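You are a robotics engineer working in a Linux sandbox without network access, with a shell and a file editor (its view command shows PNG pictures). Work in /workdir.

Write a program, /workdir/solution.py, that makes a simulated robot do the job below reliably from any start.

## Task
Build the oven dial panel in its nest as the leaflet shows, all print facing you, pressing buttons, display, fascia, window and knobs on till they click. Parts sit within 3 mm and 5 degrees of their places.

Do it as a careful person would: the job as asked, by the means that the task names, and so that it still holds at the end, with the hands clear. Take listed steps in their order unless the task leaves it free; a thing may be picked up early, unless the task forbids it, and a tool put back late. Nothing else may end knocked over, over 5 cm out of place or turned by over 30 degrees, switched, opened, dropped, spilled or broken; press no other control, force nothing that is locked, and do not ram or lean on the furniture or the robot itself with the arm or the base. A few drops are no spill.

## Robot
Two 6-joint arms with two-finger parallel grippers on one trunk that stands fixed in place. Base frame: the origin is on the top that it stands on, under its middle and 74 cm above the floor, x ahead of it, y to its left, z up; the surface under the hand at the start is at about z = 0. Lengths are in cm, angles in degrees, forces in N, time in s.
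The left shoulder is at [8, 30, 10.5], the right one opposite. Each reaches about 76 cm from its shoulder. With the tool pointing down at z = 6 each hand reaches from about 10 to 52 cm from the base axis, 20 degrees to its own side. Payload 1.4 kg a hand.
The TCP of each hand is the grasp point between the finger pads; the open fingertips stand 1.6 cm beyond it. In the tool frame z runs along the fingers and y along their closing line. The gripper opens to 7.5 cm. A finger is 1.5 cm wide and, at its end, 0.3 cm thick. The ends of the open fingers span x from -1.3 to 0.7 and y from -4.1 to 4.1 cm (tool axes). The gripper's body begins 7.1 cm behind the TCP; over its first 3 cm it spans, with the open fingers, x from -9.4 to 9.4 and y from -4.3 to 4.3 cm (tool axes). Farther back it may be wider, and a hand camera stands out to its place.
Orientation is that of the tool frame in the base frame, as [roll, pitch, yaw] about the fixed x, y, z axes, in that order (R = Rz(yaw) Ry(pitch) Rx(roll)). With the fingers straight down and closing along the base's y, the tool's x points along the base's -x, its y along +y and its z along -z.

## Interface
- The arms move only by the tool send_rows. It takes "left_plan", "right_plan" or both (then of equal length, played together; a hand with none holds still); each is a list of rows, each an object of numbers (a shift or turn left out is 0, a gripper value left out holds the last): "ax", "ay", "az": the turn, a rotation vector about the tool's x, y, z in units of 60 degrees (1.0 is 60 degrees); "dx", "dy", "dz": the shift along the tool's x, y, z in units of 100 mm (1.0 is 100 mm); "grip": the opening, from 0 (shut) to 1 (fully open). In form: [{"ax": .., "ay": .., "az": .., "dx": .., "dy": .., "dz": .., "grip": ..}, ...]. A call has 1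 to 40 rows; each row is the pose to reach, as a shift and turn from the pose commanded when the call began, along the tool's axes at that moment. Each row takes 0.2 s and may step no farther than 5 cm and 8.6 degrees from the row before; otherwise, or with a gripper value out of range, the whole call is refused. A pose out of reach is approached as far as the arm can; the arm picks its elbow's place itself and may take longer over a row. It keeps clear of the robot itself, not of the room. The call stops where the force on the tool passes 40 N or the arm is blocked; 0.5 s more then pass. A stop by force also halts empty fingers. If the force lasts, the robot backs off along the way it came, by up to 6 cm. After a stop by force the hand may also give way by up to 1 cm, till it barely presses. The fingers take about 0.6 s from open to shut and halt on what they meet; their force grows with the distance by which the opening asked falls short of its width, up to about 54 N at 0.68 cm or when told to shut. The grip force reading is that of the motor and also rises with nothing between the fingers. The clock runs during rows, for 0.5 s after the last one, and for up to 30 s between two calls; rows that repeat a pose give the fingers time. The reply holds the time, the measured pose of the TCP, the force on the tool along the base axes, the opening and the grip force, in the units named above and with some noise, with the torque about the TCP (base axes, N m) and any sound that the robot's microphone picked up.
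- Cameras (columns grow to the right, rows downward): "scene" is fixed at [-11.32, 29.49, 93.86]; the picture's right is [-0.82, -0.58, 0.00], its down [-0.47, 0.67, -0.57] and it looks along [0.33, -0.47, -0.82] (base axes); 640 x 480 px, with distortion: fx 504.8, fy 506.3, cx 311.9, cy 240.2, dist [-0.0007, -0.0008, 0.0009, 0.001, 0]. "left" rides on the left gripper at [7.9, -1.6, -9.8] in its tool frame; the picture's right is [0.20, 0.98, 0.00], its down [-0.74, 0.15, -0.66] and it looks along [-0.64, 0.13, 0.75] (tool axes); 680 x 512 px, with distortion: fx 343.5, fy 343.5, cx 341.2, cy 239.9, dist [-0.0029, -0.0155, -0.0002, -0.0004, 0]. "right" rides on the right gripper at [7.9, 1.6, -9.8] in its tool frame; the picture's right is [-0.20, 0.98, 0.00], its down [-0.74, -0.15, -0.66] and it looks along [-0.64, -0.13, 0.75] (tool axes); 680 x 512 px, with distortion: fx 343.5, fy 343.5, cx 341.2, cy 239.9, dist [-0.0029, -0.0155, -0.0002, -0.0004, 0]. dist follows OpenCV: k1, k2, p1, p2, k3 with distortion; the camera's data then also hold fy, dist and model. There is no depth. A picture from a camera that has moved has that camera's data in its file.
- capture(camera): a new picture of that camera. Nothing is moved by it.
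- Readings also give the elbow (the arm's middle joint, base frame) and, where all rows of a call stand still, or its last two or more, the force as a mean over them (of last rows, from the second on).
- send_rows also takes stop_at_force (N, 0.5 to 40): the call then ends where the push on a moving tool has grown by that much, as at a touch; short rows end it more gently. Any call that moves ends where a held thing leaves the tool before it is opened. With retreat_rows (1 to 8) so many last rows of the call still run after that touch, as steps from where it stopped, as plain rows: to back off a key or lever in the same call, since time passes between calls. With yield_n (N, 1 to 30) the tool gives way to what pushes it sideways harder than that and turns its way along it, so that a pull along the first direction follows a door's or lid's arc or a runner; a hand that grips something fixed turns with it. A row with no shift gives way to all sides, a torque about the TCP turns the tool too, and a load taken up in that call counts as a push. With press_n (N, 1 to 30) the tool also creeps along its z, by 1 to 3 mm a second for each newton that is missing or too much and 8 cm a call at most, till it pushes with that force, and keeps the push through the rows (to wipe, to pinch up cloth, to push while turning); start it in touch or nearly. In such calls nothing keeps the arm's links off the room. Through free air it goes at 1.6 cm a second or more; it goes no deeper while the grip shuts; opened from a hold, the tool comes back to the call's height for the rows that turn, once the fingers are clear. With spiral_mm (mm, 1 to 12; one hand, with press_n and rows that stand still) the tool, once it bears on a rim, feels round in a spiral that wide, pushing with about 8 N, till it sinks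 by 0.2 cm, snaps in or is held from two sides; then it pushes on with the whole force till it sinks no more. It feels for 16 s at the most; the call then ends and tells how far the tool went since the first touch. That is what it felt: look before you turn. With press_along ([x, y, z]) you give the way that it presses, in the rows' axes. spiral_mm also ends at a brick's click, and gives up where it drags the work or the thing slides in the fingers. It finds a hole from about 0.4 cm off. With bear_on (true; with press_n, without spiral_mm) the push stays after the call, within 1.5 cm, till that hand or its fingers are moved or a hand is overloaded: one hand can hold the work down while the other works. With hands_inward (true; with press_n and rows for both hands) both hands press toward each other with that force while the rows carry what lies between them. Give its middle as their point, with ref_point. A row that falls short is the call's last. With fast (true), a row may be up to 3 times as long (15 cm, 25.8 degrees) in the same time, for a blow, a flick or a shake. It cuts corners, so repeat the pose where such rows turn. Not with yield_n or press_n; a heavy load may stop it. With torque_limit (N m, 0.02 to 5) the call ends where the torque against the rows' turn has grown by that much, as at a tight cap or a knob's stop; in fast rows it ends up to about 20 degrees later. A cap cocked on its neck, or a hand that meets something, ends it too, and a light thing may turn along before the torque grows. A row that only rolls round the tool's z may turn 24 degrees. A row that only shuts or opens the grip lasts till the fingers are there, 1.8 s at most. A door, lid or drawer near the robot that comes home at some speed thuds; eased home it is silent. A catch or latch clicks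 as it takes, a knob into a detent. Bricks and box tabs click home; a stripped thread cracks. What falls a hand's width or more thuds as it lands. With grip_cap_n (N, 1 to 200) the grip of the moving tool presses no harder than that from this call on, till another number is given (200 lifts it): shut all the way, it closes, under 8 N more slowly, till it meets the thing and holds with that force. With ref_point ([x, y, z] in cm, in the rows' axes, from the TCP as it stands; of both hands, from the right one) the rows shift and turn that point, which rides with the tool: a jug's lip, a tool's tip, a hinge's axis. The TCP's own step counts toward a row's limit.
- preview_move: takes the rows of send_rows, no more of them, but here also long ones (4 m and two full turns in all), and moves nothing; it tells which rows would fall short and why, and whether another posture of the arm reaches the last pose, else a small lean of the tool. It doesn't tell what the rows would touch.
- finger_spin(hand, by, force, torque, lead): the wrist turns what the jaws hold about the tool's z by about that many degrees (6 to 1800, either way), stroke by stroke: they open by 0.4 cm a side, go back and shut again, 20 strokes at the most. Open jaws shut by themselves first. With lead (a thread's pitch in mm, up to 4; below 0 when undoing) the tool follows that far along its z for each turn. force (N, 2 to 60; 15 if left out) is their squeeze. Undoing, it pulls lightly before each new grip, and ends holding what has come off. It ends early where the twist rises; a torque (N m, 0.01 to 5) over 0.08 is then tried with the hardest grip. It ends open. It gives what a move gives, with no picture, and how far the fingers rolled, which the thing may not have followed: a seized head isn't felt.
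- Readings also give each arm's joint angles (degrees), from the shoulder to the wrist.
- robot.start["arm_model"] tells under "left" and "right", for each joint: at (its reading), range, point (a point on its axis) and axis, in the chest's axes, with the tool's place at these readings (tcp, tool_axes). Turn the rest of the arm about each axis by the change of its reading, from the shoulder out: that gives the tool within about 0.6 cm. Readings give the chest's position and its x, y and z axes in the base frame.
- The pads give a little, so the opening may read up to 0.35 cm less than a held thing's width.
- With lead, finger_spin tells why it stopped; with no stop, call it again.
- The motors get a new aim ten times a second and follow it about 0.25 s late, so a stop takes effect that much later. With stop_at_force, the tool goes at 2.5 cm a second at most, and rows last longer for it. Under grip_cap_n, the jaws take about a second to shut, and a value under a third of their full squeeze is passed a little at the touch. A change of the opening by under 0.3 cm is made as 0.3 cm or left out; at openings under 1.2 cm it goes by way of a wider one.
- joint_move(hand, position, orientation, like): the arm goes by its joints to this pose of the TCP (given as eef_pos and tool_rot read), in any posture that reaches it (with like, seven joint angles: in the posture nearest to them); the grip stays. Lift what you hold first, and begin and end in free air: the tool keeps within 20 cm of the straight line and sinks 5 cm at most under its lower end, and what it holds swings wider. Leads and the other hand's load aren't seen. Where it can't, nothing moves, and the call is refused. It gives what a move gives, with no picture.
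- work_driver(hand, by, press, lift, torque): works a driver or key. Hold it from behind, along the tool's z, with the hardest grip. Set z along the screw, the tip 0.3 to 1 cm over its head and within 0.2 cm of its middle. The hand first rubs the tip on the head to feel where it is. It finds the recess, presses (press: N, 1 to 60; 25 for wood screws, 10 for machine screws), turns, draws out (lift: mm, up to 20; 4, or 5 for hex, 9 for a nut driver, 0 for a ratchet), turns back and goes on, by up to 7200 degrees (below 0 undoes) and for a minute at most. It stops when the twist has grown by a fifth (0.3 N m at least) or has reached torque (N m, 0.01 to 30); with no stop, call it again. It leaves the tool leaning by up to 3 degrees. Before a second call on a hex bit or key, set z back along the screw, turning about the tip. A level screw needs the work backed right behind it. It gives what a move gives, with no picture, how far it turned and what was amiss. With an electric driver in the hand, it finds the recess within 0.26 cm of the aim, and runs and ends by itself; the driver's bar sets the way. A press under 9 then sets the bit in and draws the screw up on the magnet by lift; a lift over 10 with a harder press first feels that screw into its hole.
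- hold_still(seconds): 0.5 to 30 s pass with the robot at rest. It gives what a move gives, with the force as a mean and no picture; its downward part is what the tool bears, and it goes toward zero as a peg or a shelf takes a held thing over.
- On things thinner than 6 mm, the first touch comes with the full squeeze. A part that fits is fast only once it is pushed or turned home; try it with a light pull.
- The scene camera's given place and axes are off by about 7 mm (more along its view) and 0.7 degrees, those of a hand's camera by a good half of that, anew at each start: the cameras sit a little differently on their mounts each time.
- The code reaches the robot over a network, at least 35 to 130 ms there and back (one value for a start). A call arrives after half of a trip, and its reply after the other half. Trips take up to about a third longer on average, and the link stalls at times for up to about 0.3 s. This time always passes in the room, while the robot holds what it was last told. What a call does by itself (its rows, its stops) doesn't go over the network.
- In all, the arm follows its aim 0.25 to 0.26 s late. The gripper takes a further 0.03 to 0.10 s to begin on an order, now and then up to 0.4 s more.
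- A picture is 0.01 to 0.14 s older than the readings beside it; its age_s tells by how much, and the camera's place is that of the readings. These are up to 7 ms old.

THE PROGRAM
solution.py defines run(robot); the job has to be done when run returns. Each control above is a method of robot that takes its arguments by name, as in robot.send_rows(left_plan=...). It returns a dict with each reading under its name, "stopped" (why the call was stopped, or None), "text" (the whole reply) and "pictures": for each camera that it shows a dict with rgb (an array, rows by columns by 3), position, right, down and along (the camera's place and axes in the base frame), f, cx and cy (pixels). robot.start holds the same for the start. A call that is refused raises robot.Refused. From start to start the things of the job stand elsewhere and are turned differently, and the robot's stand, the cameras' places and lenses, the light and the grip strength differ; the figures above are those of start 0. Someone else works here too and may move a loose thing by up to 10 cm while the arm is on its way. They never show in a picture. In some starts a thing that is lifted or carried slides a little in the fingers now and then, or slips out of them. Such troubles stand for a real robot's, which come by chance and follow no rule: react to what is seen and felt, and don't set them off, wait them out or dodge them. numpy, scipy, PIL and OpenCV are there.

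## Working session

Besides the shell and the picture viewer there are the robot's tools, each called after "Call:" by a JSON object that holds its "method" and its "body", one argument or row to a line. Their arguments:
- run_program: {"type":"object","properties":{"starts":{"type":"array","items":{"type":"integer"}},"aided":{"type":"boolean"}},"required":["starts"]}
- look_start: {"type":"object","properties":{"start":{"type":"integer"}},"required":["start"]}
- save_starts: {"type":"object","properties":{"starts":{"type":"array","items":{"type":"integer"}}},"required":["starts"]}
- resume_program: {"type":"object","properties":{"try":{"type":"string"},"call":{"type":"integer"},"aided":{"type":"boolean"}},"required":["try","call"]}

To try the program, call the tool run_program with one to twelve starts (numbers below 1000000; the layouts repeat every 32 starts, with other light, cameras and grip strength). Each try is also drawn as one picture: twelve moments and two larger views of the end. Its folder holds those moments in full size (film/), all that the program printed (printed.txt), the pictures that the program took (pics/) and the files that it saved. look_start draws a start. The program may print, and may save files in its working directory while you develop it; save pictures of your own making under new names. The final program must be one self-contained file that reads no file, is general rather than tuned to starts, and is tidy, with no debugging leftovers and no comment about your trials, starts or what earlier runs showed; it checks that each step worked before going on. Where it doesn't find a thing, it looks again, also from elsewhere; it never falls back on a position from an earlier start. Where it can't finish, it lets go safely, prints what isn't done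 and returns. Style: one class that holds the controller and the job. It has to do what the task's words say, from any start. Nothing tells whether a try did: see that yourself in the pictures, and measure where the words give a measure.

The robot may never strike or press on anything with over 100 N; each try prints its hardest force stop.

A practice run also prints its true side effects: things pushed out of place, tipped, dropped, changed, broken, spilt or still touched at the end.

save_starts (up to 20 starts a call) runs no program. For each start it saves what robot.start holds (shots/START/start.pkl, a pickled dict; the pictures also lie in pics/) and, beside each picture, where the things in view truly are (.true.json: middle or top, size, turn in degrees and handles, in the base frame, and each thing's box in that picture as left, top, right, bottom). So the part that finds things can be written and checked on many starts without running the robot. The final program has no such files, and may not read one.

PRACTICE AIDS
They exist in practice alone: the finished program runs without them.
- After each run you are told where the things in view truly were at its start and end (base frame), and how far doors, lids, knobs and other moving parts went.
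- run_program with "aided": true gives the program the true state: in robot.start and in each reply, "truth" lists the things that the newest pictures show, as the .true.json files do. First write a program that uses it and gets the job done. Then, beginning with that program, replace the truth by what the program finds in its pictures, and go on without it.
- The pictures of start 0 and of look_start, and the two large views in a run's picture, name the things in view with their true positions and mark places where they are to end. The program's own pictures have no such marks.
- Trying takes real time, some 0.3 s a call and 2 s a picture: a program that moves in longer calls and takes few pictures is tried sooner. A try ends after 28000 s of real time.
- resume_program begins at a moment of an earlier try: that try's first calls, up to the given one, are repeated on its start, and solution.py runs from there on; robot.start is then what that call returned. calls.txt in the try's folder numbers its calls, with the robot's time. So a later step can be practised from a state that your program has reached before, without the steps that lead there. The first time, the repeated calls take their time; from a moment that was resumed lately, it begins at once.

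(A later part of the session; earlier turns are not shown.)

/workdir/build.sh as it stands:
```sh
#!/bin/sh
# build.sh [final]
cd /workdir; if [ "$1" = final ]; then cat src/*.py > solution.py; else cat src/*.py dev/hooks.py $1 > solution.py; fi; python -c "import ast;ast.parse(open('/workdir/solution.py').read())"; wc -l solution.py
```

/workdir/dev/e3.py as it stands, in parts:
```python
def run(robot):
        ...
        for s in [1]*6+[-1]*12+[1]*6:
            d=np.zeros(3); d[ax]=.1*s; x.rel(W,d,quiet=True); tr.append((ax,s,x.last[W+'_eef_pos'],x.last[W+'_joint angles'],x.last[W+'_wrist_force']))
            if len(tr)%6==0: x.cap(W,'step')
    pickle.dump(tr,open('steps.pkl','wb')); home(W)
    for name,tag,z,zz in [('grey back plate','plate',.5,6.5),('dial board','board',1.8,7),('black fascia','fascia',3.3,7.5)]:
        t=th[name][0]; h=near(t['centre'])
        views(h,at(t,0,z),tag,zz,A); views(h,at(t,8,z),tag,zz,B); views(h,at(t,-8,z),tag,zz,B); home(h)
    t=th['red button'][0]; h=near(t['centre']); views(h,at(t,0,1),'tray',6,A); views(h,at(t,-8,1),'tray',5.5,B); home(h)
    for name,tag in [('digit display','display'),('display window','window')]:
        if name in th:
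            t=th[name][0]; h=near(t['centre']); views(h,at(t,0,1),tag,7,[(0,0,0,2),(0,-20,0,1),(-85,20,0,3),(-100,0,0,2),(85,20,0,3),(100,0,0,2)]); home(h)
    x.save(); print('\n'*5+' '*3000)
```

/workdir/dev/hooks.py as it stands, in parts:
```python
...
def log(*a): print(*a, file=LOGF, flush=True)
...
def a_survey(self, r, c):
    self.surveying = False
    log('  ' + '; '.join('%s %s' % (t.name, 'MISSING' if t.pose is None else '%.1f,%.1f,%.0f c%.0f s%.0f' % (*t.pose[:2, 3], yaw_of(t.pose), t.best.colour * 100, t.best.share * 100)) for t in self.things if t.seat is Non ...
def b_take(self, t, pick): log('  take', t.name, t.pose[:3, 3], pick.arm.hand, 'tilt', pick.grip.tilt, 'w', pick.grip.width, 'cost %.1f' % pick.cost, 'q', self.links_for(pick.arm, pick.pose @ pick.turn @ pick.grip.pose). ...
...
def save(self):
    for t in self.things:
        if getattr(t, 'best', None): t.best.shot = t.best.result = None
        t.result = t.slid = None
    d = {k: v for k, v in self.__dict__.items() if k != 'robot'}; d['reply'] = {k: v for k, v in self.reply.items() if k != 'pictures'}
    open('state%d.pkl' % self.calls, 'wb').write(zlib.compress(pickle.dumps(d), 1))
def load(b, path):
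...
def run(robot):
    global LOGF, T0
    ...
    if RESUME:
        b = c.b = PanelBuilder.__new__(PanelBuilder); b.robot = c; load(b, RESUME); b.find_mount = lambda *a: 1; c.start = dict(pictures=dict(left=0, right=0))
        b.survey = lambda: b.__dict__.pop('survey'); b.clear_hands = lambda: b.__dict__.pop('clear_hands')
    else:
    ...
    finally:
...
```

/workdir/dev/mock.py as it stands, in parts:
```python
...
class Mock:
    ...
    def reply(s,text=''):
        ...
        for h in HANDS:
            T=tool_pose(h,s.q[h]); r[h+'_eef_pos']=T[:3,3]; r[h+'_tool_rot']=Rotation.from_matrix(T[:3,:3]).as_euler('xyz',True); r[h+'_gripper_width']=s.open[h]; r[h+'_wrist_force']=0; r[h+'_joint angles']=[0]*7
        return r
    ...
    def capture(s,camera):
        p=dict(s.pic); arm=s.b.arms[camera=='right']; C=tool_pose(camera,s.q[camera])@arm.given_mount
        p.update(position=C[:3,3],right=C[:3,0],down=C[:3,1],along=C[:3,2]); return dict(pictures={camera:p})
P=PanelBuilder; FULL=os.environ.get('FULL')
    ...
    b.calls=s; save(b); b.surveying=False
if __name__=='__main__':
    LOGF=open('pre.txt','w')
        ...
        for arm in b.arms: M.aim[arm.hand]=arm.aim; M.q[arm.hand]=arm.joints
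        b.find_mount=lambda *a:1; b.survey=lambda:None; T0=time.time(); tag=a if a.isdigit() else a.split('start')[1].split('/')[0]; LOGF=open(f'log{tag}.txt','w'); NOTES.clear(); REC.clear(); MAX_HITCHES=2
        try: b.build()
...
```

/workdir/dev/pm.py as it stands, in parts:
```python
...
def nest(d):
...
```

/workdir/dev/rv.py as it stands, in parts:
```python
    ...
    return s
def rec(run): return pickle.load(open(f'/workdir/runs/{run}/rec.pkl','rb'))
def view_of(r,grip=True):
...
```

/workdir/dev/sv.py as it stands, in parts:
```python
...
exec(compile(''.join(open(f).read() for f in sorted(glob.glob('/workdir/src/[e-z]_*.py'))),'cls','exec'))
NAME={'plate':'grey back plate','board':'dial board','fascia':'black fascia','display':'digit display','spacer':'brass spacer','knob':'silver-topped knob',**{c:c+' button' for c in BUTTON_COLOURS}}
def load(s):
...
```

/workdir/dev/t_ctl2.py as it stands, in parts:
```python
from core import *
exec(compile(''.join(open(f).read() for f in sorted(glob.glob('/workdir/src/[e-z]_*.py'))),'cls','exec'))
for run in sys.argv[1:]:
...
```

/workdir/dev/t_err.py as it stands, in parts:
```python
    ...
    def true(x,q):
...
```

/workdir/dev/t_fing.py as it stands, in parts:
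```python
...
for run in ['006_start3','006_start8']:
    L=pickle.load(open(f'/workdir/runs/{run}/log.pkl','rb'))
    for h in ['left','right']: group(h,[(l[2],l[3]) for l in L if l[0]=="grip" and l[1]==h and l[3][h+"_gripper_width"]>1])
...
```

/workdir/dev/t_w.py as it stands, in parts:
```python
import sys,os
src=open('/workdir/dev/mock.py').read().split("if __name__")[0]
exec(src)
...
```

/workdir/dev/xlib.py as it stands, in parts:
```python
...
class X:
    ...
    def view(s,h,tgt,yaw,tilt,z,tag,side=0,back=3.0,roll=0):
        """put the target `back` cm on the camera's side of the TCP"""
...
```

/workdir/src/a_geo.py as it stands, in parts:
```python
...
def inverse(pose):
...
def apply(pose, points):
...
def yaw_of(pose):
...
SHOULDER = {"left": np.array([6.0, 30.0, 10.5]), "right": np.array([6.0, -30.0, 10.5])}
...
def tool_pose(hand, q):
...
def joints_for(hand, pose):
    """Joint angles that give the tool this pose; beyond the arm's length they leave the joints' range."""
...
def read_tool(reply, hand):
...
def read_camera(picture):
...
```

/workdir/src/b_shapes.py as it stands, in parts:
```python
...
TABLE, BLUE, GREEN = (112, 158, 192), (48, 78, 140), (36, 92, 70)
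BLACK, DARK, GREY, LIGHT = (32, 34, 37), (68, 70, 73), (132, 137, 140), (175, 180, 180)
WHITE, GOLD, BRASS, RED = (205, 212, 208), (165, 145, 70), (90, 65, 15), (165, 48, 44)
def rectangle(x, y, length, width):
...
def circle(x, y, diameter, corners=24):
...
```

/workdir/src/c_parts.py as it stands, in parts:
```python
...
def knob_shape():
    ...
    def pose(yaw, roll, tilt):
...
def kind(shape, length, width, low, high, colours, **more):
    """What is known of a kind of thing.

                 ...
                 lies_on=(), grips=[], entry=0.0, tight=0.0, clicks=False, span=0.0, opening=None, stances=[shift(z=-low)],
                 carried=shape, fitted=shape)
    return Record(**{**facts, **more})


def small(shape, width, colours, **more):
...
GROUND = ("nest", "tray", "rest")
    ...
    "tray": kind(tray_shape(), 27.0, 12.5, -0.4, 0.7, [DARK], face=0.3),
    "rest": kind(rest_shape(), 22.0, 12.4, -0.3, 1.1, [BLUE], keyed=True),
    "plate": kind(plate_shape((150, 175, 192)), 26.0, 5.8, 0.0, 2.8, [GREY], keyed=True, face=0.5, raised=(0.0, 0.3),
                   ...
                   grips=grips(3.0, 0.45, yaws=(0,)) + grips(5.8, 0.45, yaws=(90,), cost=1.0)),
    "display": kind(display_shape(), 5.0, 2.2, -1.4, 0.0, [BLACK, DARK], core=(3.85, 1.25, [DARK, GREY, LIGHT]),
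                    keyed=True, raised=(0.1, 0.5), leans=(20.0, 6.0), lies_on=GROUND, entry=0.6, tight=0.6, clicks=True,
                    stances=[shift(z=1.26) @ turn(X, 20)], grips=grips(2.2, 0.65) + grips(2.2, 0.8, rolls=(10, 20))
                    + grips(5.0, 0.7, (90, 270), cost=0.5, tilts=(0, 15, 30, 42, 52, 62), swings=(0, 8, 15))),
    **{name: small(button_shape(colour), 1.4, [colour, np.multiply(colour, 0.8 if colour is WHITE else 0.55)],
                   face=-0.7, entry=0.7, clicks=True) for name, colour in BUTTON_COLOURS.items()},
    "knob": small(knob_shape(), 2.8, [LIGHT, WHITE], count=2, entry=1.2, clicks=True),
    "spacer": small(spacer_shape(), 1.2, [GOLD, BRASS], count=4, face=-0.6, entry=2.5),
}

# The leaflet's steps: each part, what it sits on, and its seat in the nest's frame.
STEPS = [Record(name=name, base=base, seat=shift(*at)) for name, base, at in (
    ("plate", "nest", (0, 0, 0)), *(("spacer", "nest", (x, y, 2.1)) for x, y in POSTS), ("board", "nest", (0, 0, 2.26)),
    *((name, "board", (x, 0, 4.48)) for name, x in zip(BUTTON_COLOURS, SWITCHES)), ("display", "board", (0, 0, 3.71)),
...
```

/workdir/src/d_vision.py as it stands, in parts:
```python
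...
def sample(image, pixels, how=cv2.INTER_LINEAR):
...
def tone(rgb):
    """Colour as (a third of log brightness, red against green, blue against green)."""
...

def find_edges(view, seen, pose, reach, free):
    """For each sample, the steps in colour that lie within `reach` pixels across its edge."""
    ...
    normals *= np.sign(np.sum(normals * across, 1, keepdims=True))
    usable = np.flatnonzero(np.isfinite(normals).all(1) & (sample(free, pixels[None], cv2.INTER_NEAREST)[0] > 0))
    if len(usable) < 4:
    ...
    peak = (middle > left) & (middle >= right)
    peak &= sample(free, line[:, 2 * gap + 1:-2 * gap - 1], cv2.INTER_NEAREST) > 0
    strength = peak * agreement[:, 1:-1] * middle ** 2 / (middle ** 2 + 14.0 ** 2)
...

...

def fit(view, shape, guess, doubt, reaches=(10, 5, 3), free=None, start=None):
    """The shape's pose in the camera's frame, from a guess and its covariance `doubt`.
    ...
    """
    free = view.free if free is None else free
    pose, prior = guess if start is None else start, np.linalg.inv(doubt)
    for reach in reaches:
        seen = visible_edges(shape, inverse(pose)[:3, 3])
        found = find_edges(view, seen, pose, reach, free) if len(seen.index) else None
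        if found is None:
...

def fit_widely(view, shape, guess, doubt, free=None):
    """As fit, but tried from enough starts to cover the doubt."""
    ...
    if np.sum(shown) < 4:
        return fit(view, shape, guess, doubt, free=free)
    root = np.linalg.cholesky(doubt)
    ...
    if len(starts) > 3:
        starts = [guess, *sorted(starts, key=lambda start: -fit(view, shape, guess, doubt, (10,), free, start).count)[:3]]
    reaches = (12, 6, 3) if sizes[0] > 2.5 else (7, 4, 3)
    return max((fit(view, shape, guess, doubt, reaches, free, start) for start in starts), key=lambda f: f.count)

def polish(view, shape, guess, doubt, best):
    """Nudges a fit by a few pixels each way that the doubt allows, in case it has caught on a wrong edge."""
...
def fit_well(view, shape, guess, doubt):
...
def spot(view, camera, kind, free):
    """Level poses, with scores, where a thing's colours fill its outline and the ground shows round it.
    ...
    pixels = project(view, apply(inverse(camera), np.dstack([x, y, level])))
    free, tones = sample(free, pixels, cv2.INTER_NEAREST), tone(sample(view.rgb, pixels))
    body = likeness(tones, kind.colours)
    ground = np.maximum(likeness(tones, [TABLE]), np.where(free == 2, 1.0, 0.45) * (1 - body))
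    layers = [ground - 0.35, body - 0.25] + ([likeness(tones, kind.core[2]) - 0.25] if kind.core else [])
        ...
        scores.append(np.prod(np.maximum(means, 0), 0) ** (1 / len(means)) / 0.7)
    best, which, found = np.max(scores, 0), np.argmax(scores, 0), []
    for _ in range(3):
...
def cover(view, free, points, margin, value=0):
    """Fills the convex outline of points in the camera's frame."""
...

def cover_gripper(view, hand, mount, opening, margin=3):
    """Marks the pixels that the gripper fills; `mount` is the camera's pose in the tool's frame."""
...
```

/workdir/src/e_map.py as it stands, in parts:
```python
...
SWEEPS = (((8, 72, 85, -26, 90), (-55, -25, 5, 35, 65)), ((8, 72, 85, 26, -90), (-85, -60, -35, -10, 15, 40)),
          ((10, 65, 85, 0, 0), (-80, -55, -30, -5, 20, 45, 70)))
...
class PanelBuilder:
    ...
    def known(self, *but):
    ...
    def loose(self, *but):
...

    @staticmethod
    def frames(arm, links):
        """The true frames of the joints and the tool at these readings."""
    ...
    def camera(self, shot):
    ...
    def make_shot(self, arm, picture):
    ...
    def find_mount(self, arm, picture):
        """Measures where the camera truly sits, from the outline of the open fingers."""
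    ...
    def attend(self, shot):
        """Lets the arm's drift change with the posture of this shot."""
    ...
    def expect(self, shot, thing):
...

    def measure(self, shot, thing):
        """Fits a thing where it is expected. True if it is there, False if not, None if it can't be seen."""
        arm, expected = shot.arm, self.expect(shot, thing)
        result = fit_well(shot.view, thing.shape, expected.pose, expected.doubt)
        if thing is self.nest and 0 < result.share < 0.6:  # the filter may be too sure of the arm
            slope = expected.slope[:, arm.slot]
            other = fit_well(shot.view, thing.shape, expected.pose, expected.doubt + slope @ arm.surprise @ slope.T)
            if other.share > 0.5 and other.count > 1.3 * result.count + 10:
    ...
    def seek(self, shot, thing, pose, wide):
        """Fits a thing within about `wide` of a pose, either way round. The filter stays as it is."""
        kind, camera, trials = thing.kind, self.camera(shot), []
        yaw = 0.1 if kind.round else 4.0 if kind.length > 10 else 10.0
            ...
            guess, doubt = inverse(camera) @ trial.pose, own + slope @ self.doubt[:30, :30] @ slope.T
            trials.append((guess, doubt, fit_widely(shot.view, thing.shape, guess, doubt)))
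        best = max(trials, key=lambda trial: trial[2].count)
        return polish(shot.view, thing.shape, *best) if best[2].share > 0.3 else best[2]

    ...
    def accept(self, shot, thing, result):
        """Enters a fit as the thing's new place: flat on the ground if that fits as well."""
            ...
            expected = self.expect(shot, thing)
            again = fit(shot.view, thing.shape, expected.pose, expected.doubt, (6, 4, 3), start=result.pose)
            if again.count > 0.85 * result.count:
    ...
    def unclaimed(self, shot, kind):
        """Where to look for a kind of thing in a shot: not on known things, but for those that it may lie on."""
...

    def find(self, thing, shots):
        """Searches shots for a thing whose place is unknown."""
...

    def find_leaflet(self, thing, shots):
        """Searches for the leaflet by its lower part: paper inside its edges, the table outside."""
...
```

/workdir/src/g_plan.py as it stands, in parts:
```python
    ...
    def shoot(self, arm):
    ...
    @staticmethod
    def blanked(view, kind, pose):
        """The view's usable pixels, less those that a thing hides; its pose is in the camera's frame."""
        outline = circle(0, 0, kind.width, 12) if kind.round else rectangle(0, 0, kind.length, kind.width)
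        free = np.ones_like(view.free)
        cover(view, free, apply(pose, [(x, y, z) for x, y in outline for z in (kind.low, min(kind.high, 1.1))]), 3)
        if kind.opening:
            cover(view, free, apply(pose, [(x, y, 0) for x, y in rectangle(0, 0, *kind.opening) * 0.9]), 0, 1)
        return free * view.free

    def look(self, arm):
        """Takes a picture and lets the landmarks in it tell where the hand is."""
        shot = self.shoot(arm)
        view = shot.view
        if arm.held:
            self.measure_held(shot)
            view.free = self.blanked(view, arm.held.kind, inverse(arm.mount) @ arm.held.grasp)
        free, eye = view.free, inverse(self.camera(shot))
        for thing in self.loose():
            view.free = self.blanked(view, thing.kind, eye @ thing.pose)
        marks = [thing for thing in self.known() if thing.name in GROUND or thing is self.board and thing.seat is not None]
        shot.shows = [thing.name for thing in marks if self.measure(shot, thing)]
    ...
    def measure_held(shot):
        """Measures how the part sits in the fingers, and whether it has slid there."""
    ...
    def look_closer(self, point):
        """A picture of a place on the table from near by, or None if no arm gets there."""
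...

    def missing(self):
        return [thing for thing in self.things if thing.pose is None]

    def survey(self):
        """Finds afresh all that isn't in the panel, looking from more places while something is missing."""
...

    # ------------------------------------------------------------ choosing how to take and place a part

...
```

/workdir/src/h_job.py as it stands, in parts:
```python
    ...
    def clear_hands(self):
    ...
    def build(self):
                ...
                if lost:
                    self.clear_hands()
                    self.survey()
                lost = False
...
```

View /workdir/view/a.png

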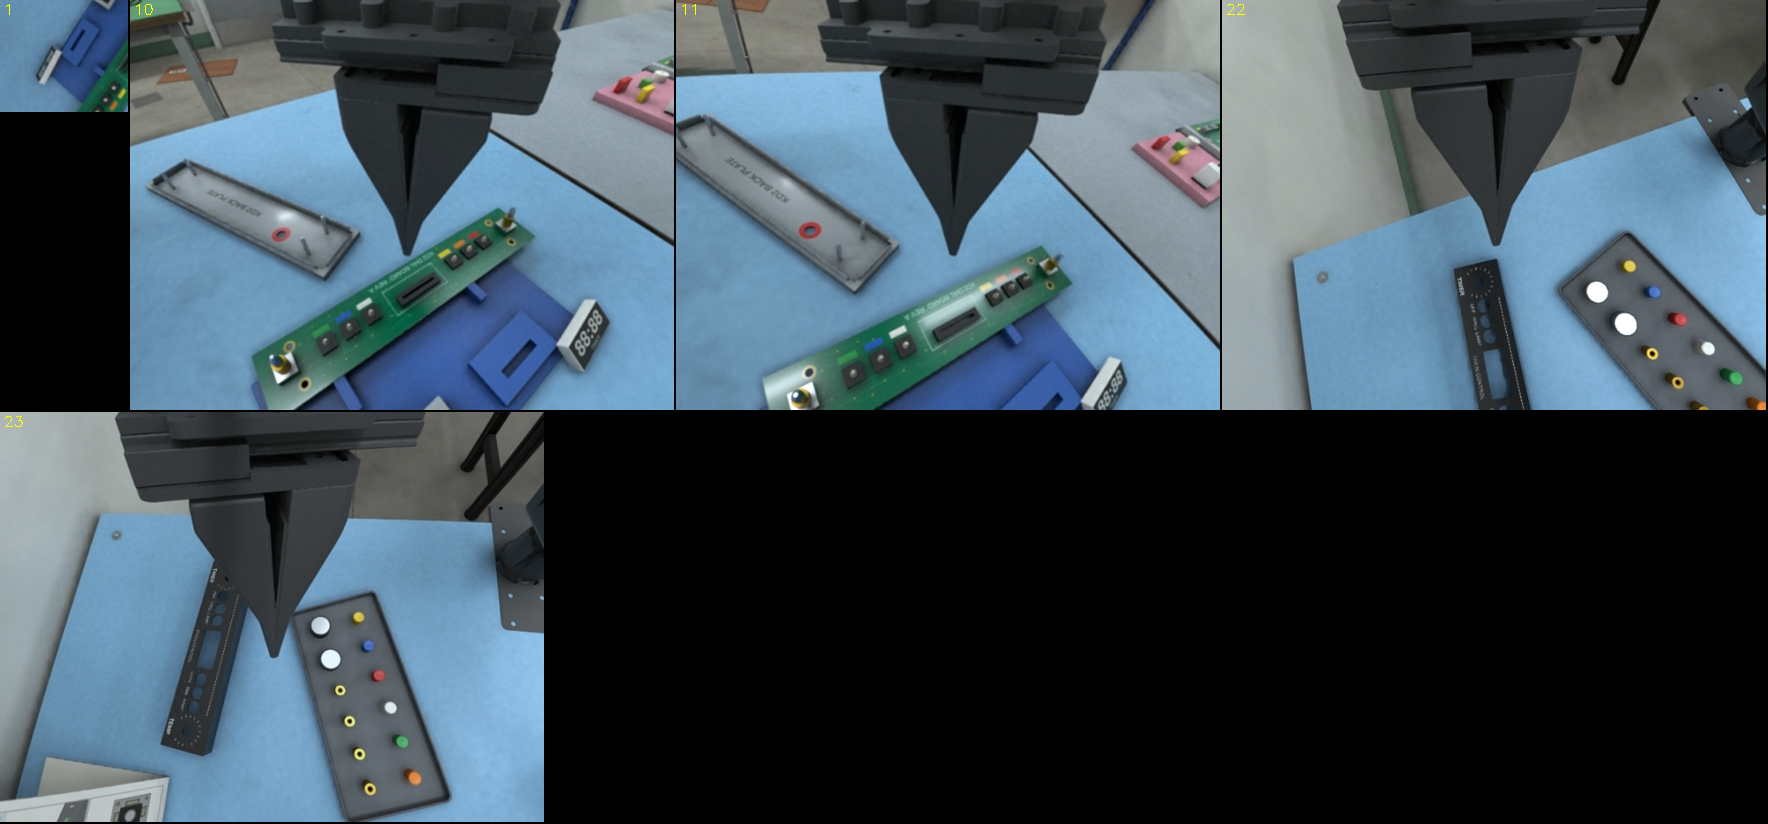

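```bash
cd /workdir; python - <<'E'
import re
def sub(f,a,b,n=1):
    s=open(f).read(); assert s.count(a)>=1,(f,a); open(f,'w').write(s.replace(a,b) if n==0 else s.replace(a,b,n))
c='src/c_parts.py'
sub(c,'-0.3, 1.1, [BLUE], keyed=True','-0.3, 1.1, [BLUE, GREEN], keyed=True')
sub(c,'''0.0, [BLACK, DARK], core=(3.85, 1.25, [DARK, GREY, LIGHT]),
                    keyed=True,''','''0.0, [BLACK, DARK, GREY, LIGHT, WHITE], face=-0.5,
                    keyed=True,''')
s=open(c).read()
knob='''    "knob": small(knob_shape(), 2.8, [LIGHT, WHITE], count=2, entry=1.2, clicks=True),\n'''
s=s.replace(knob,'').replace('    **{name: small(button',knob+'    **{name: small(button'); open(c,'w').write(s)
d='src/d_vision.py'
sub(d,'''    free, tones = sample(free, pixels, cv2.INTER_NEAREST), tone(sample(view.rgb, pixels))
''','''    free, tones = sample(free, pixels, cv2.INTER_NEAREST), tone(sample(view.rgb, pixels))
    near = np.min([np.hypot(x - at[0], y - at[1]) for at in SHOULDER.values()], 0) < 68
''')
sub(d,'np.max(scores, 0), np.argmax(scores, 0), []','np.max(scores, 0) * near, np.argmax(scores, 0), []')
E
grep -n "last\b" src/*.py | grep -v '"""'
```

```text
src/e_map.py:43:                              hint=None, last=None, moves=0) for name, kind in KINDS.items() for _ in range(kind.count)]
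src/f_move.py:31:                thing.last = apply(self.tool(arm), thing.grasp[:3, 3]) * [1, 1, 0]
src/g_plan.py:87:                        thing.last, thing.pose = thing.pose[:3, 3], None
src/g_plan.py:95:                for point in (thing.hint, thing.last):
src/h_job.py:111:            # Going straight down, the joints keep their way, so each stage makes up for the errors of the last.
```

```bash
cd /workdir; cat > dev/ed.py <<'E'
def sub(f,a,b,n=1):
    f='/workdir/src/'+{'a':'a_geo','b':'b_shapes','c':'c_parts','d':'d_vision','e':'e_map','f':'f_move','g':'g_plan','h':'h_job','k':'../dev/hooks'}[f]+'.py'
    s=open(f).read(); assert s.count(a)>=1,(f,a); assert n==0 or s.count(a)==1,('ambiguous',f,a); open(f,'w').write(s.replace(a,b))
def cut(f,a,b,new):
    """replace from a up to (not including) b"""
    f='/workdir/src/'+{'a':'a_geo','b':'b_shapes','c':'c_parts','d':'d_vision','e':'e_map','f':'f_move','g':'g_plan','h':'h_job','k':'../dev/hooks'}[f]+'.py'
    s=open(f).read(); assert s.count(a)==1,(f,a,s.count(a)); i=s.index(a); j=s.index(b,i) if b else len(s); open(f,'w').write(s[:i]+new+s[j:])
E
cd dev; python - <<'E'
from ed import *
sub('d','def find_edges(view, seen, pose, reach, free):','def find_edges(view, seen, pose, reach):')
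sub('d','(sample(free, pixels[None], cv2.INTER_NEAREST)[0] > 0))','(sample(view.free, pixels[None], cv2.INTER_NEAREST)[0] > 0))')
sub('d','peak &= sample(free, line','peak &= sample(view.free, line')
sub('d','reaches=(10, 5, 3), free=None, start=None','reaches=(10, 5, 3), start=None')
sub('d','    free = view.free if free is None else free\n','')
sub('d','find_edges(view, seen, pose, reach, free) if','find_edges(view, seen, pose, reach) if')
sub('d','def fit_widely(view, shape, guess, doubt, free=None):','def fit_widely(view, shape, guess, doubt):')
sub('d','fit(view, shape, guess, doubt, free=free)','fit(view, shape, guess, doubt)')
sub('d','(10,), free, start)','(10,), start)')
sub('d','reaches, free, start)','reaches, start)')
cut('d','def cover_gripper',None,open('/workdir/src/d_vision.py').read().split('def cover_gripper')[1].join(['''def blanked(view, kind, pose):
    """The view less the pixels that a thing hides; its pose is in the camera's frame."""
    outline = circle(0, 0, kind.width, 12) if kind.round else rectangle(0, 0, kind.length, kind.width)
    free = np.ones_like(view.free)
    cover(view, free, apply(pose, [(x, y, z) for x, y in outline for z in (kind.low, min(kind.high, 1.1))]), 3)
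    if kind.opening:
        cover(view, free, apply(pose, [(x, y, 0) for x, y in rectangle(0, 0, *kind.opening) * 0.9]), 0, 1)
    return Record(**{**vars(view), "free": free * view.free})


def cover_gripper''','']))
cut('g','    @staticmethod\n    def blanked','    @staticmethod\n    def measure_held','''    def look(self, arm):
        """Takes a picture and lets the landmarks in it tell where the hand is."""
        shot = self.shoot(arm)
        if arm.held:
            self.measure_held(shot)
            shot.view = blanked(shot.view, arm.held.kind, inverse(arm.mount) @ arm.held.grasp)
        marks = [thing for thing in self.known() if thing.name in GROUND or thing is self.board and thing.seat is not None]
        shot.shows = [thing.name for thing in marks if self.measure(shot, thing)]
        return shot

''')
sub('e','''    def measure(self, shot, thing):''','''    def view_for(self, shot, thing):
        """A shot's view less the loose parts that may hide a thing."""
        view, eye = shot.view, inverse(self.camera(shot))
        for other in self.loose(thing):
            if thing.name in GROUND + other.kind.lies_on or thing.seat is not None:
                view = blanked(view, other.kind, eye @ other.pose)
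        return view

    def measure(self, shot, thing):''')
sub('e','''        arm, expected = shot.arm, self.expect(shot, thing)
        result = fit_well(shot.view,''','''        arm, view, expected = shot.arm, self.view_for(shot, thing), self.expect(shot, thing)
        result = fit_well(view,''')
sub('e','other = fit_well(shot.view,','other = fit_well(view,')
sub('e','kind, camera, trials = thing.kind, self.camera(shot), []','kind, view, camera, trials = thing.kind, self.view_for(shot, thing), self.camera(shot), []')
sub('e','fit_widely(shot.view, thing.shape, guess, doubt)))','fit_widely(view, thing.shape, guess, doubt)))')
sub('e','polish(shot.view, thing.shape, *best)','polish(view, thing.shape, *best)')
sub('e','again = fit(shot.view, thing.shape, expected.pose, expected.doubt, (6, 4, 3), start=result.pose)','again = fit(self.view_for(shot, thing), thing.shape, expected.pose, expected.doubt, (6, 4, 3), result.pose)')
cut('g','    def survey(self):',"    # ------------------------------------------------------------ choosing",'''    def search(self, shots, patient):
        """Searches shots for what is missing, and then looks closer where it seems to be and where it was.

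        With patience, a thing that lies flat waits till what it may lie on is found.
        """
        for closer, thing in product((False, True), self.things):
            needs = ["nest", *(thing.kind.lies_on if patient and thing.kind.flat else ())]
            if thing.pose is None and all(self.named[name].pose is not None for name in needs if name != thing.name):
                (self.find_leaflet if thing.name == "leaflet" else self.find)(thing, shots)
                for point in (thing.hint, thing.last) if closer and self.nest.pose is not None else ():
                    shot = thing.pose is None and point is not None and self.look_closer(point)
                    if shot:
                        shots.append(shot)
                        self.find(thing, [shot])

    def survey(self):
        """Finds afresh all that isn't in the panel, looking from more places while something is missing."""
        shots = []
        for sweep in SWEEPS:
            self.clear_hands()
            shots += self.sweep(*sweep)
            if sweep is SWEEPS[0]:
                for thing in self.known(self.named["leaflet"]):
                    if thing.seat is None:
                        thing.last, thing.pose = thing.pose[:3, 3], None
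                for shot in shots if self.nest.pose is not None else ():
                    self.attend(shot)
                    self.measure(shot, self.nest)
            self.search(shots, sweep is not SWEEPS[-1])
            if len(self.known()) == len(self.things):
                return

''')
cut('g','    def missing(self):','    def search','')
sub('h','''                    self.clear_hands()
                    self.survey()''','''                    self.survey()''')
s=open('/workdir/src/c_parts.py').read()
i=s.index('    "display": kind('); j=s.index('    "knob": small'); d=s[i:j]; s=s[:i]+s[j:]; s=s.replace('entry=2.5),\n}','entry=2.5),\n'+d+'}'); open('/workdir/src/c_parts.py','w').write(s)
sub('k',"b.survey = lambda: b.__dict__.pop('survey'); b.clear_hands = lambda: b.__dict__.pop('clear_hands')","b.survey = lambda: b.__dict__.pop('survey')")
E
sed -i 's/b.survey=lambda:None;/b.survey=b.clear_hands;/' mock.py
cat > t_sv.py <<'E'
"""replay first sweep of runs against truth: python t_sv.py N 014_start24 010_start2 ..."""
import sys,os,json
exec(open('/workdir/dev/mock.py').read().split("if __name__")[0])
LOGF=open('pre.txt','w')
NM={'grey back plate':'plate','dial board':'board','brass spacer':'spacer','silver-topped knob':'knob','black fascia':'fascia','display window':'window','digit display':'display'}
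def truth(s):
    out=[]
    for c in ('scene','left','right'):
        j=json.load(open(f'/workdir/shots/{s%32}/pics/000_{c}.true.json'))
        out+=[(NM.get(t['name'],t['name'].split()[0]),np.array(t['centre']),t['yaw']) for t in (j['things'] if isinstance(j,dict) else j)]
    return out
def replay(run,n=10):
    s=int(run.split('start')[1]); shots=[]
    if run.startswith('010'):
        L=pickle.load(open(f'/workdir/runs/{run}/log.pkl','rb')); start=dict(L[0][3]); start['pictures']={'left':L[0][2],'right':L[1][2]}
        b=P(Record(start=start)); b.calls=0; b.surveying=True
        for tag,h,p,r,t in L:
            arm=b.arms[h=='right']; arm.opening=r[h+'_gripper_width']; arm.links=joints_for(h,read_tool(r,h))
            if tag=='start': b.find_mount(arm,p)
            elif tag!='open': shots.append(b.make_shot(arm,p))
        return b,shots
    start=pickle.load(open(f'/workdir/shots/{s%32}/start.pkl','rb')); R=pickle.load(open(f'/workdir/runs/{run}/rec.pkl','rb'))
    b=P(Record(start=start)); b.calls=0; b.surveying=True
    for r in R[:n]:
        arm=b.arms[r['hand']=='right']; arm.mount=r['mount']; arm.opening=r['opening']; arm.links=r['links']; p=dict(r['meta'],rgb=cv2.imdecode(r['jpg'],1))
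        arm.given_mount=inverse(tool_pose(arm.hand,r['links']))@read_camera(p) if s>31 else arm.given_mount
        shots.append(b.make_shot(arm,p))
    return b,shots
if __name__=='__main__':
  for run in sys.argv[2:]:
    b,shots=replay(run,int(sys.argv[1])); out=[]; b.look_closer=lambda p:None; t0=time.process_time(); b.search(shots,True); T=truth(int(run.split('start')[1]))
    for th in b.things:
        best=getattr(th,'best',None); sc=best and 'c%.0f s%.0f'%(best.colour*100,best.share*100); tt=[t for t in T if t[0]==th.name]
        at=th.pose[:3,3] if th.pose is not None else th.hint
        err=min([np.hypot(*(t[1]-at)[:2]) for t in tt],default=-1) if at is not None else -1
        if th.pose is None: out.append('%s MISSING %s hint %s err %.1f'%(th.name,sc,None if at is None else at[:2].round(),err))
        elif err>1.5 or th.name in('display',) or th.name!='leaflet' and best.score<.22: out.append('%s %s err %.1f%s'%(th.name,sc,err,at[:2].round() if err<0 or err>1.5 else ''))
        if th.pose is not None and th.kind.keyed and tt and abs((yaw_of(th.pose)-tt[0][2]+180)%360-180)>12: out.append(th.name+' YAW %.0f vs %.0f'%(yaw_of(th.pose),tt[0][2]))
    print(run[4:],'%.0fs'%(time.process_time()-t0),'; '.join(out),flush=True)
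    for arm in b.arms: arm.command=arm.joints=arm.links; arm.aim=tool_pose(arm.hand,arm.links); arm.grip=0
    b.calls=int(run.split('start')[1]); save(b)
E
cd ..; ./build.sh; cd dev; export OMP_NUM_THREADS=1 OPENBLAS_NUM_THREADS=1; (python t_sv.py 10 014_start24 014_start4 013_start1 013_start12 013_start0 013_start2 010_start11 010_start14 > /tmp/a.txt 2>&1 &) ; python t_sv.py 10 013_start3 013_start6 013_start7 013_start9 013_start26 013_start29 010_start16; sleep 45; cat /tmp/a.txt
```

```text
1743 solution.py
start3 44s knob c47 s66 err 0.2; white c63 s53 err 0.3; display c89 s85 err 0.4
start24 45s knob c70 s55 err 0.1; display c83 s62 err 0.4
Traceback (most recent call last):
  File "/workdir/dev/t_sv.py", line 41, in <module>
    b.calls=int(run.split('start')[1]); save(b)
                                        ~~~~^^^
  File "/workdir/solution.py", line 1716, in save
    open('state%d.pkl' % self.calls, 'wb').write(zlib.compress(pickle.dumps(d), 1))
                                                               ~~~~~~~~~~~~^^^
_pickle.PicklingError: Can't pickle <function <lambda> at 0x7fade0810f40>: attribute lookup <lambda> on __main__ failedTraceback (most recent call last):
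  File "/workdir/dev/t_sv.py", line 41, in <module>
    b.calls=int(run.split('start')[1]); save(b)
                                        ~~~~^^^
  File "/workdir/solution.py", line 1716, in save
    open('state%d.pkl' % self.calls, 'wb').write(zlib.compress(pickle.dumps(d), 1))
                                                               ~~~~~~~~~~~~^^^
_pickle.PicklingError: Can't pickle <function <lambda> at 0x7f6b5aba0f40>: attribute lookup <lambda> on __main__ failed
```

```bash
cd /workdir/dev; sed -i "s/    b.calls=int(run.split('start')\[1\]); save(b)/    b.calls=int(run.split('start')[1]); del b.look_closer; save(b)/" t_sv.py; export OMP_NUM_THREADS=1 OPENBLAS_NUM_THREADS=1; (python t_sv.py 10 014_start24 014_start4 013_start1 013_start12 013_start0 013_start2 010_start11 010_start14 > /tmp/a.txt 2>&1 &) ; python -m cProfile -o /tmp/prof t_sv.py 10 013_start3; python t_sv.py 10 013_start6 013_start7 013_start9 013_start26 013_start29 010_start16; sleep 45; cat /tmp/a.txt; python -c "
import pstats;pstats.Stats('/tmp/mock/../prof').sort_stats('tottime').print_stats(14)" | tail -18 | cut -c1-130
```

```text
start3 49s knob c47 s66 err 0.2; white c63 s53 err 0.3; display c89 s85 err 0.4
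start6 54s board c56 s63 err 0.3; spacer c70 s55 err 0.3; spacer c68 s53 err 0.3; display c82 s52 err 0.5
start7 65s board c61 s59 err 0.1; white c68 s67 err 52.2[31. 33.]; display MISSING c63 s36 hint [26. -8.] err 39.7
start9 42s display c69 s73 err 0.4
start26 47s knob c65 s52 err 0.1; knob MISSING c64 s50 hint [ 26. -53.] err 0.1; display MISSING c66 s49 hint [ 31. -30.] err 27.6
start29 61s spacer c39 s68 err 0.1; display c87 s68 err 0.1
start16 46s display c90 s80 err 0.1
start24 46s knob c70 s55 err 0.1; display c83 s62 err 0.4
start4 50s board c64 s56 err 0.0; knob c75 s64 err 4.6[ 27. -28.]; display c66 s53 err 36.6[24. 26.]; display YAW -91 vs 170
start1 30s rest MISSING c55 s50 hint [39. 59.] err -1.0; board MISSING c42 s57 hint [35. 61.] err 0.1; window MISSING None hint None err -1.0; knob MISSING None hint None err -1.0; knob MISSING None hint None err -1.0; red MISSING None hint None err -1.0; orange MISSING None hint None err -1.0; yellow MISSING None hint None err -1.0; white MISSING None hint None err -1.0; blue MISSING None hint None err -1.0; green MISSING None hint None err -1.0; spacer MISSING None hint None err -1.0; spacer MISSING None hint None err -1.0; spacer MISSING None hint None err -1.0; spacer MISSING None hint None err -1.0; display MISSING None hint None err -1.0
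start12 56s white c74 s60 err 67.7[28. 63.]; display c77 s85 err -1.0[27. 62.]
start0 57s board MISSING c55 s52 hint [38. 14.] err 0.1; knob c54 s61 err 0.3; display c76 s68 err 0.3
start2 42s display c79 s57 err -1.0[57. 56.]
start11 55s display c88 s66 err 0.8
start14 39s display c91 s78 err 0.1

   ncalls  tottime  percall  cumtime  percall filename:lineno(function)
     5180    9.005    0.002    9.005    0.002 {filter2D}
   582841    8.483    0.000    8.483    0.000 {method 'reduce' of 'numpy.ufunc' objects}
     8930    3.348    0.000   13.877    0.002 /workdir/solution.py:482(find_edges)
    81620    2.669    0.000    3.136    0.000 /workdir/solution.py:446(project)
     9314    2.431    0.000    5.963    0.001 /workdir/solution.py:230(hidden)
    44928    1.715    0.000    1.715    0.000 {remap}
      210    1.380    0.007   13.924    0.066 /workdir/solution.py:609(spot)
    35184    1.160    0.000    3.413    0.000 /workdir/solution.py:496(<genexpr>)
   127968    0.940    0.000    0.961    0.000 /workdir/solution.py:37(apply)
    50364    0.866    0.000    4.125    0.000 /workdir/solution.py:515(match)
    44051    0.860    0.000    2.969    0.000 /workdir/solution.py:46(to_twist)
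     6518    0.840    0.000   34.173    0.005 /workdir/solution.py:532(fit)
      450    0.807    0.002    2.104    0.005 /workdir/solution.py:598(likeness)
```

```bash
cd /workdir/dev; python - <<'E'
from ed import *
s=open('/workdir/src/c_parts.py').read()
i=s.index('    "display": kind('); j=s.index('}\n\n# The leaflet'); d=s[i:j]; s=s[:i]+s[j:]; s=s.replace('    "knob": small',d+'    "knob": small'); open('/workdir/src/c_parts.py','w').write(s)
sub('c','''0.0, [BLACK, DARK, GREY, LIGHT, WHITE], face=-0.5,
                    keyed=True,''','''0.0, [BLACK, DARK], core=(3.85, 1.25, [DARK, GREY, LIGHT]),
                    askew=dict(colours=[BLACK, DARK, GREY, LIGHT, WHITE], core=None, face=-0.5), keyed=True,
                   ''')
sub('c','carried=shape, fitted=shape)','carried=shape, fitted=shape, askew=None)')
cut('e','    def find(self, thing, shots):','    def find_leaflet','''    def find(self, thing, shots, wary=False):
        """Searches shots for a thing whose place is unknown. If wary, a faint likeness from afar is only a hint."""
        kind, finds = thing.kind, []
        for looks in [kind] + [Record(**{**vars(kind), **kind.askew})] if kind.askew else [kind]:
            spots = [(colour, pose, shot) for shot in shots
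                     for colour, pose in spot(shot.view, self.camera(shot), looks, self.unclaimed(shot, kind))]
            for colour, pose, shot in sorted(spots, key=lambda s: -s[0])[:12]:
                trust = 0.4 ** sum(name == thing.name and np.hypot(*(at - pose[:2, 3])) < 1.5 for name, at in self.refuted)
                far = np.linalg.norm((self.camera(shot) - pose)[:3, 3]) > 27
                bar = 0.3 if wary and far else 0.17 if kind.length < 10 else 0.13
                if all(colour * trust * 0.8 / bar > other.rank for other in finds):
                    result = self.seek(shot, thing, pose, 0.3 + kind.length / 20)
                    score = colour * result.share ** 2 / bar
                    finds.append(Record(score=score, rank=score * trust, shot=shot, result=result, at=pose[:3, 3]))
                    finds[-1].colour, finds[-1].share = colour, result.share  # DEV
        finds.sort(key=lambda find: -find.rank)
        thing.best = Record(colour=finds[0].colour, share=finds[0].share) if finds else Record(colour=0, share=0)  # DEV
        if finds and finds[0].score > 1:
            self.attend(finds[0].shot)
            self.accept(finds[0].shot, thing, finds[0].result)
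            for shot in shots:
                if shot is not finds[0].shot:
                    self.attend(shot)
                    self.measure(shot, thing)
        return [find.at for i, find in enumerate(finds) if all(np.linalg.norm(find.at - other.at) > 5 for other in finds[:i])]

''')
sub('e','hint=None, last=None','last=None')
cut('g','    def search(self','    def survey','''    def search(self, shots, wary):
        """Searches shots for what is missing, and looks closer where it seems to be and where it was.

        If wary, a thing that lies flat waits till what it may lie on is found.
        """
        for thing in self.things:
            needs = ["nest", *(thing.kind.lies_on if wary and thing.kind.flat else ())]
            if thing.pose is not None or any(self.named[name].pose is None for name in needs if name != thing.name):
                continue
            if thing.name == "leaflet":
                self.find_leaflet(thing, shots)
                continue
            hints = self.find(thing, shots, wary and thing is not self.nest)
            for point in [*hints[:1], thing.last, *hints[1:3]] if self.named["leaflet"].pose is not None else ():
                shot = thing.pose is None and point is not None and self.look_closer(point)
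                if shot:
                    shots.append(shot)
                    self.find(thing, [shot])

''')
sub('k',"        if getattr(t, 'best', None): t.best.shot = t.best.result = None\n","")
s=open('t_sv.py').read()
s=s.replace("b.look_closer=lambda p:None;","H=[]; b.look_closer=lambda p:H.append((sys._getframe(1).f_locals['thing'],p)); f0=b.find\n    def f(th,shots,wary=False):\n        h=f0(th,shots,wary); th.hints=h; th.sure=th.pose is not None\n        return h if th.sure else (f0(th,shots),h)[1]\n    b.find=f;")
s=s.replace("else th.hint","else (getattr(th,'hints',[])+[None])[0]").replace("del b.look_closer;","del b.look_closer,b.find;").replace("or th.name!='leaflet' and best.score<.22: out.append('%s %s err %.1f%s'%(th.name,sc,","or not getattr(th,'sure',1): out.append('%s %s err %.1f%s'%(th.name[:3]+'?'*(not th.sure),sc,").replace("        if th.pose is None: out.append(","        if th.pose is None and best: out.append(").replace("        elif err>1.5 or","        elif th.pose is None: pass\n        elif err>1.5 or").replace("None if at is None else at[:2].round(),err","np.round(th.hints)[:3,:2].tolist() if th.hints else None,err")
open('t_sv.py','w').write(s)
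E
cd ..; ./build.sh; cd dev; export OMP_NUM_THREADS=1 OPENBLAS_NUM_THREADS=1; (python t_sv.py 10 014_start24 014_start4 013_start1 013_start12 013_start0 013_start2 010_start11 > /tmp/a.txt 2>&1 &) ; python t_sv.py 10 013_start3 013_start6 013_start7 013_start9 013_start26 013_start29 010_start16 ; sleep 15; cat /tmp/a.txt
```

```text
1749 solution.py
start3 56s pla? c77 s58 err 0.2; boa? c56 s69 err 0.2; dis c88 s85 err 0.4; kno? c77 s62 err 0.3; kno? c47 s66 err 0.2; white MISSING c63 s50 hint [[12.0, 2.0], [68.0, -32.0], [67.0, 57.0]] err 0.7
start6 71s fas? c63 s69 err 0.4; boa? c56 s63 err 0.3; dis? c81 s53 err 0.4; kno? c66 s62 err 0.3; kno? c70 s61 err 0.3; spa? c75 s57 err 0.2; spa? c68 s56 err 0.4; spa? c70 s55 err 0.3; spa? c68 s53 err 0.3
start7 84s pla? c73 s59 err 0.3; fas? c53 s72 err 0.1; boa? c61 s59 err 0.1; dis c75 s66 err 0.1; kno? c68 s65 err 0.0; whi? c67 s65 err 0.1
start9 53s pla? c78 s59 err 0.2; fas? c57 s68 err 0.1; boa? c57 s67 err 0.1; dis c78 s73 err 0.4; kno? c76 s60 err 0.1; spa? c85 s57 err 0.3
start26 47s fas? c53 s66 err 0.2; boa? c59 s69 err 0.3; dis c75 s71 err 0.2; kno? c53 s61 err 0.1; kno? c65 s53 err 0.1
start29 50s dis c87 s68 err 0.1; kno? c68 s64 err 0.2; kno? c70 s62 err 0.2; spa? c62 s60 err 0.2; spacer MISSING c72 s48 hint [[22.0, -63.0]] err 0.4
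start16 43s dis c90 s80 err 0.1; kno? c76 s59 err 0.0; kno? c70 s58 err 0.0; spa? c81 s60 err 0.2; spa? c76 s62 err 0.1; spa? c42 s81 err 0.1
start24 65s res? c61 s63 err -1.0[35. 30.]; pla? c54 s72 err 0.3; boa? c56 s63 err 0.1; dis c83 s63 err 0.4; kno? c66 s60 err 0.1; kno? c70 s55 err 0.1; spa? c84 s57 err 0.0
start4 74s res? c62 s69 err -1.0[38. 45.]; pla? c77 s56 err 0.1; boa? c64 s56 err 0.0; dis? c66 s51 err 34.9[26. 27.]; display YAW 92 vs 170; kno c76 s64 err 4.6[ 27. -28.]; whi? c69 s64 err 0.2
start1 59s res? c56 s50 err -1.0[40. 59.]; pla? c78 s59 err 0.4; boa? c50 s57 err 0.1; window MISSING c41 s28 hint [[33.0, -20.0], [26.0, -20.0], [23.0, -14.0]] err 75.6; dis? c77 s55 err -1.0[45. 70.]; kno? c64 s65 err 0.2; kno? c62 s56 err 0.2; spa? c73 s63 err 0.3; spa? c85 s57 err 0.2; spa? c79 s56 err 0.2
start12 51s fas? c51 s72 err 0.4; dis c90 s85 err -1.0[27. 62.]; kno? c73 s57 err 0.2; kno? c76 s55 err 0.1; white MISSING c61 s51 hint [[16.0, -4.0], [68.0, -33.0], [52.0, 7.0]] err 0.2; spa? c76 s63 err 0.1; spa? c74 s61 err 0.2
start0 59s pla? c55 s72 err 0.3; boa? c55 s52 err 0.2; dis c76 s67 err 0.4; kno? c67 s62 err 0.2; kno? c53 s67 err 0.3; spa? c71 s64 err 0.2
start2 55s pla? c81 s60 err 0.4; boa? c65 s65 err 0.3; dis? c79 s57 err -1.0[57. 56.]; kno? c70 s62 err 0.1; kno? c65 s61 err 0.1; whi? c68 s64 err 0.1; spa? c75 s60 err 0.1
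```

```bash
cd /workdir/dev; python - <<'E'
from ed import *
sub('e','bar = 0.3 if wary and far else 0.17 if kind.length < 10 else 0.13','bar = (0.17 if kind.length < 10 else 0.12) * (1.7 if wary and far else 1.0)')
E
cd ..; ./build.sh; cd dev; export OMP_NUM_THREADS=1 OPENBLAS_NUM_THREADS=1; (python mock.py 24 4 1 12 0 2 11 > /tmp/a.txt 2>&1 &) ; python mock.py 3 6 7 9 26 29 16 2>&1 | cut -c1-330; sleep 20; cut -c1-330 /tmp/a.txt
```

```text
1749 solution.py
e "/workdir/solution.py", line 1374, in plan
    raise Hitch("the %s wasn't found" % step.name)
Hitch: the white wasn't found

During handling of the above exception, another exception occurred:

Traceback (most recent call last):
  File "/workdir/dev/mock.py", line 55, in <module>
    try: b.build()
         ~~~~~~~^^
  File "/workdir/solution.py", line 1626, in build
    self.hitched(hitch)  # DEV
    ~~~~~~~~~~~~^^^^^^^
  File "/workdir/solution.py", line 1698, in hitched
    if len([n for n in NOTES if n.startswith('H:')]) >= MAX_HITCHES: raise RuntimeError('hitches')
                                                                     ^^^^^^^^^^^^^^^^^^^^^^^^^^^^^
RuntimeError: hitches

3 calls 227 t 3 ["H:the white wasn't found", "H:the white wasn't found"] relays ['board'] max cost 0.1
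6 calls 439 t 7 [] relays ['board', 'display', 'fascia'] max cost 1.8
7 calls 489 t 7 [] relays ['display', 'board', 'yellow', 'fascia', 'knob'] max cost 1.8
9 calls 449 t 6 [] relays ['display', 'board', 'fascia'] max cost 1.1
26 calls 441 t 8 [] relays ['display', 'plate', 'fascia'] max cost 0.9
 "/workdir/solution.py", line 1374, in plan
    raise Hitch("the %s wasn't found" % step.name)
Hitch: the spacer wasn't found

During handling of the above exception, another exception occurred:

Traceback (most recent call last):
  File "/workdir/dev/mock.py", line 55, in <module>
    try: b.build()
         ~~~~~~~^^
  File "/workdir/solution.py", line 1626, in build
    self.hitched(hitch)  # DEV
    ~~~~~~~~~~~~^^^^^^^
  File "/workdir/solution.py", line 1698, in hitched
    if len([n for n in NOTES if n.startswith('H:')]) >= MAX_HITCHES: raise RuntimeError('hitches')
                                                                     ^^^^^^^^^^^^^^^^^^^^^^^^^^^^^
RuntimeError: hitches

29 calls 116 t 1 ["H:the spacer wasn't found", "H:the spacer wasn't found"] relays ['board'] max cost 1.1
16 calls 407 t 4 [] relays ['fascia'] max cost 1.8
24 calls 436 t 10 ['tight -0.6', 'tight -0.0'] relays ['display', 'fascia'] max cost 1.7
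, line 1386, in plan
    raise Hitch("there is no way to take the %s" % step.name)
Hitch: there is no way to take the display

During handling of the above exception, another exception occurred:

Traceback (most recent call last):
  File "/workdir/dev/mock.py", line 55, in <module>
    try: b.build()
         ~~~~~~~^^
  File "/workdir/solution.py", line 1626, in build
    self.hitched(hitch)  # DEV
    ~~~~~~~~~~~~^^^^^^^
  File "/workdir/solution.py", line 1698, in hitched
    if len([n for n in NOTES if n.startswith('H:')]) >= MAX_HITCHES: raise RuntimeError('hitches')
                                                                     ^^^^^^^^^^^^^^^^^^^^^^^^^^^^^
RuntimeError: hitches

4 calls 306 t 6 ['H:there is no way to take the display', 'H:there is no way to take the display'] relays ['yellow'] max cost 1.4
, line 1386, in plan
    raise Hitch("there is no way to take the %s" % step.name)
Hitch: there is no way to take the display

During handling of the above exception, another exception occurred:

Traceback (most recent call last):
  File "/workdir/dev/mock.py", line 55, in <module>
    try: b.build()
         ~~~~~~~^^
  File "/workdir/solution.py", line 1626, in build
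    self.hitched(hitch)  # DEV
    ~~~~~~~~~~~~^^^^^^^
  File "/workdir/solution.py", line 1698, in hitched
    if len([n for n in NOTES if n.startswith('H:')]) >= MAX_HITCHES: raise RuntimeError('hitches')
                                                                     ^^^^^^^^^^^^^^^^^^^^^^^^^^^^^
RuntimeError: hitches

1 calls 302 t 6 ['H:there is no way to take the display', 'H:there is no way to take the display'] relays ['yellow'] max cost 0.4
e "/workdir/solution.py", line 1374, in plan
    raise Hitch("the %s wasn't found" % step.name)
Hitch: the white wasn't found

During handling of the above exception, another exception occurred:

Traceback (most recent call last):
  File "/workdir/dev/mock.py", line 55, in <module>
    try: b.build()
         ~~~~~~~^^
  File "/workdir/solution.py", line 1626, in build
    self.hitched(hitch)  # DEV
    ~~~~~~~~~~~~^^^^^^^
  File "/workdir/solution.py", line 1698, in hitched
    if len([n for n in NOTES if n.startswith('H:')]) >= MAX_HITCHES: raise RuntimeError('hitches')
                                                                     ^^^^^^^^^^^^^^^^^^^^^^^^^^^^^
RuntimeError: hitches

12 calls 226 t 3 ["H:the white wasn't found", "H:the white wasn't found"] relays ['board'] max cost 0.3
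0 calls 437 t 5 [] relays ['board', 'display', 'window'] max cost 1.4
, line 1386, in plan
    raise Hitch("there is no way to take the %s" % step.name)
Hitch: there is no way to take the display

During handling of the above exception, another exception occurred:

Traceback (most recent call last):
  File "/workdir/dev/mock.py", line 55, in <module>
    try: b.build()
         ~~~~~~~^^
  File "/workdir/solution.py", line 1626, in build
    self.hitched(hitch)  # DEV
    ~~~~~~~~~~~~^^^^^^^
  File "/workdir/solution.py", line 1698, in hitched
    if len([n for n in NOTES if n.startswith('H:')]) >= MAX_HITCHES: raise RuntimeError('hitches')
                                                                     ^^^^^^^^^^^^^^^^^^^^^^^^^^^^^
RuntimeError: hitches

2 calls 317 t 6 ['H:there is no way to take the display', 'H:there is no way to take the display'] relays ['plate', 'board'] max cost 1.4
11 calls 444 t 11 [] relays ['board', 'display', 'fascia'] max cost 1.3
```

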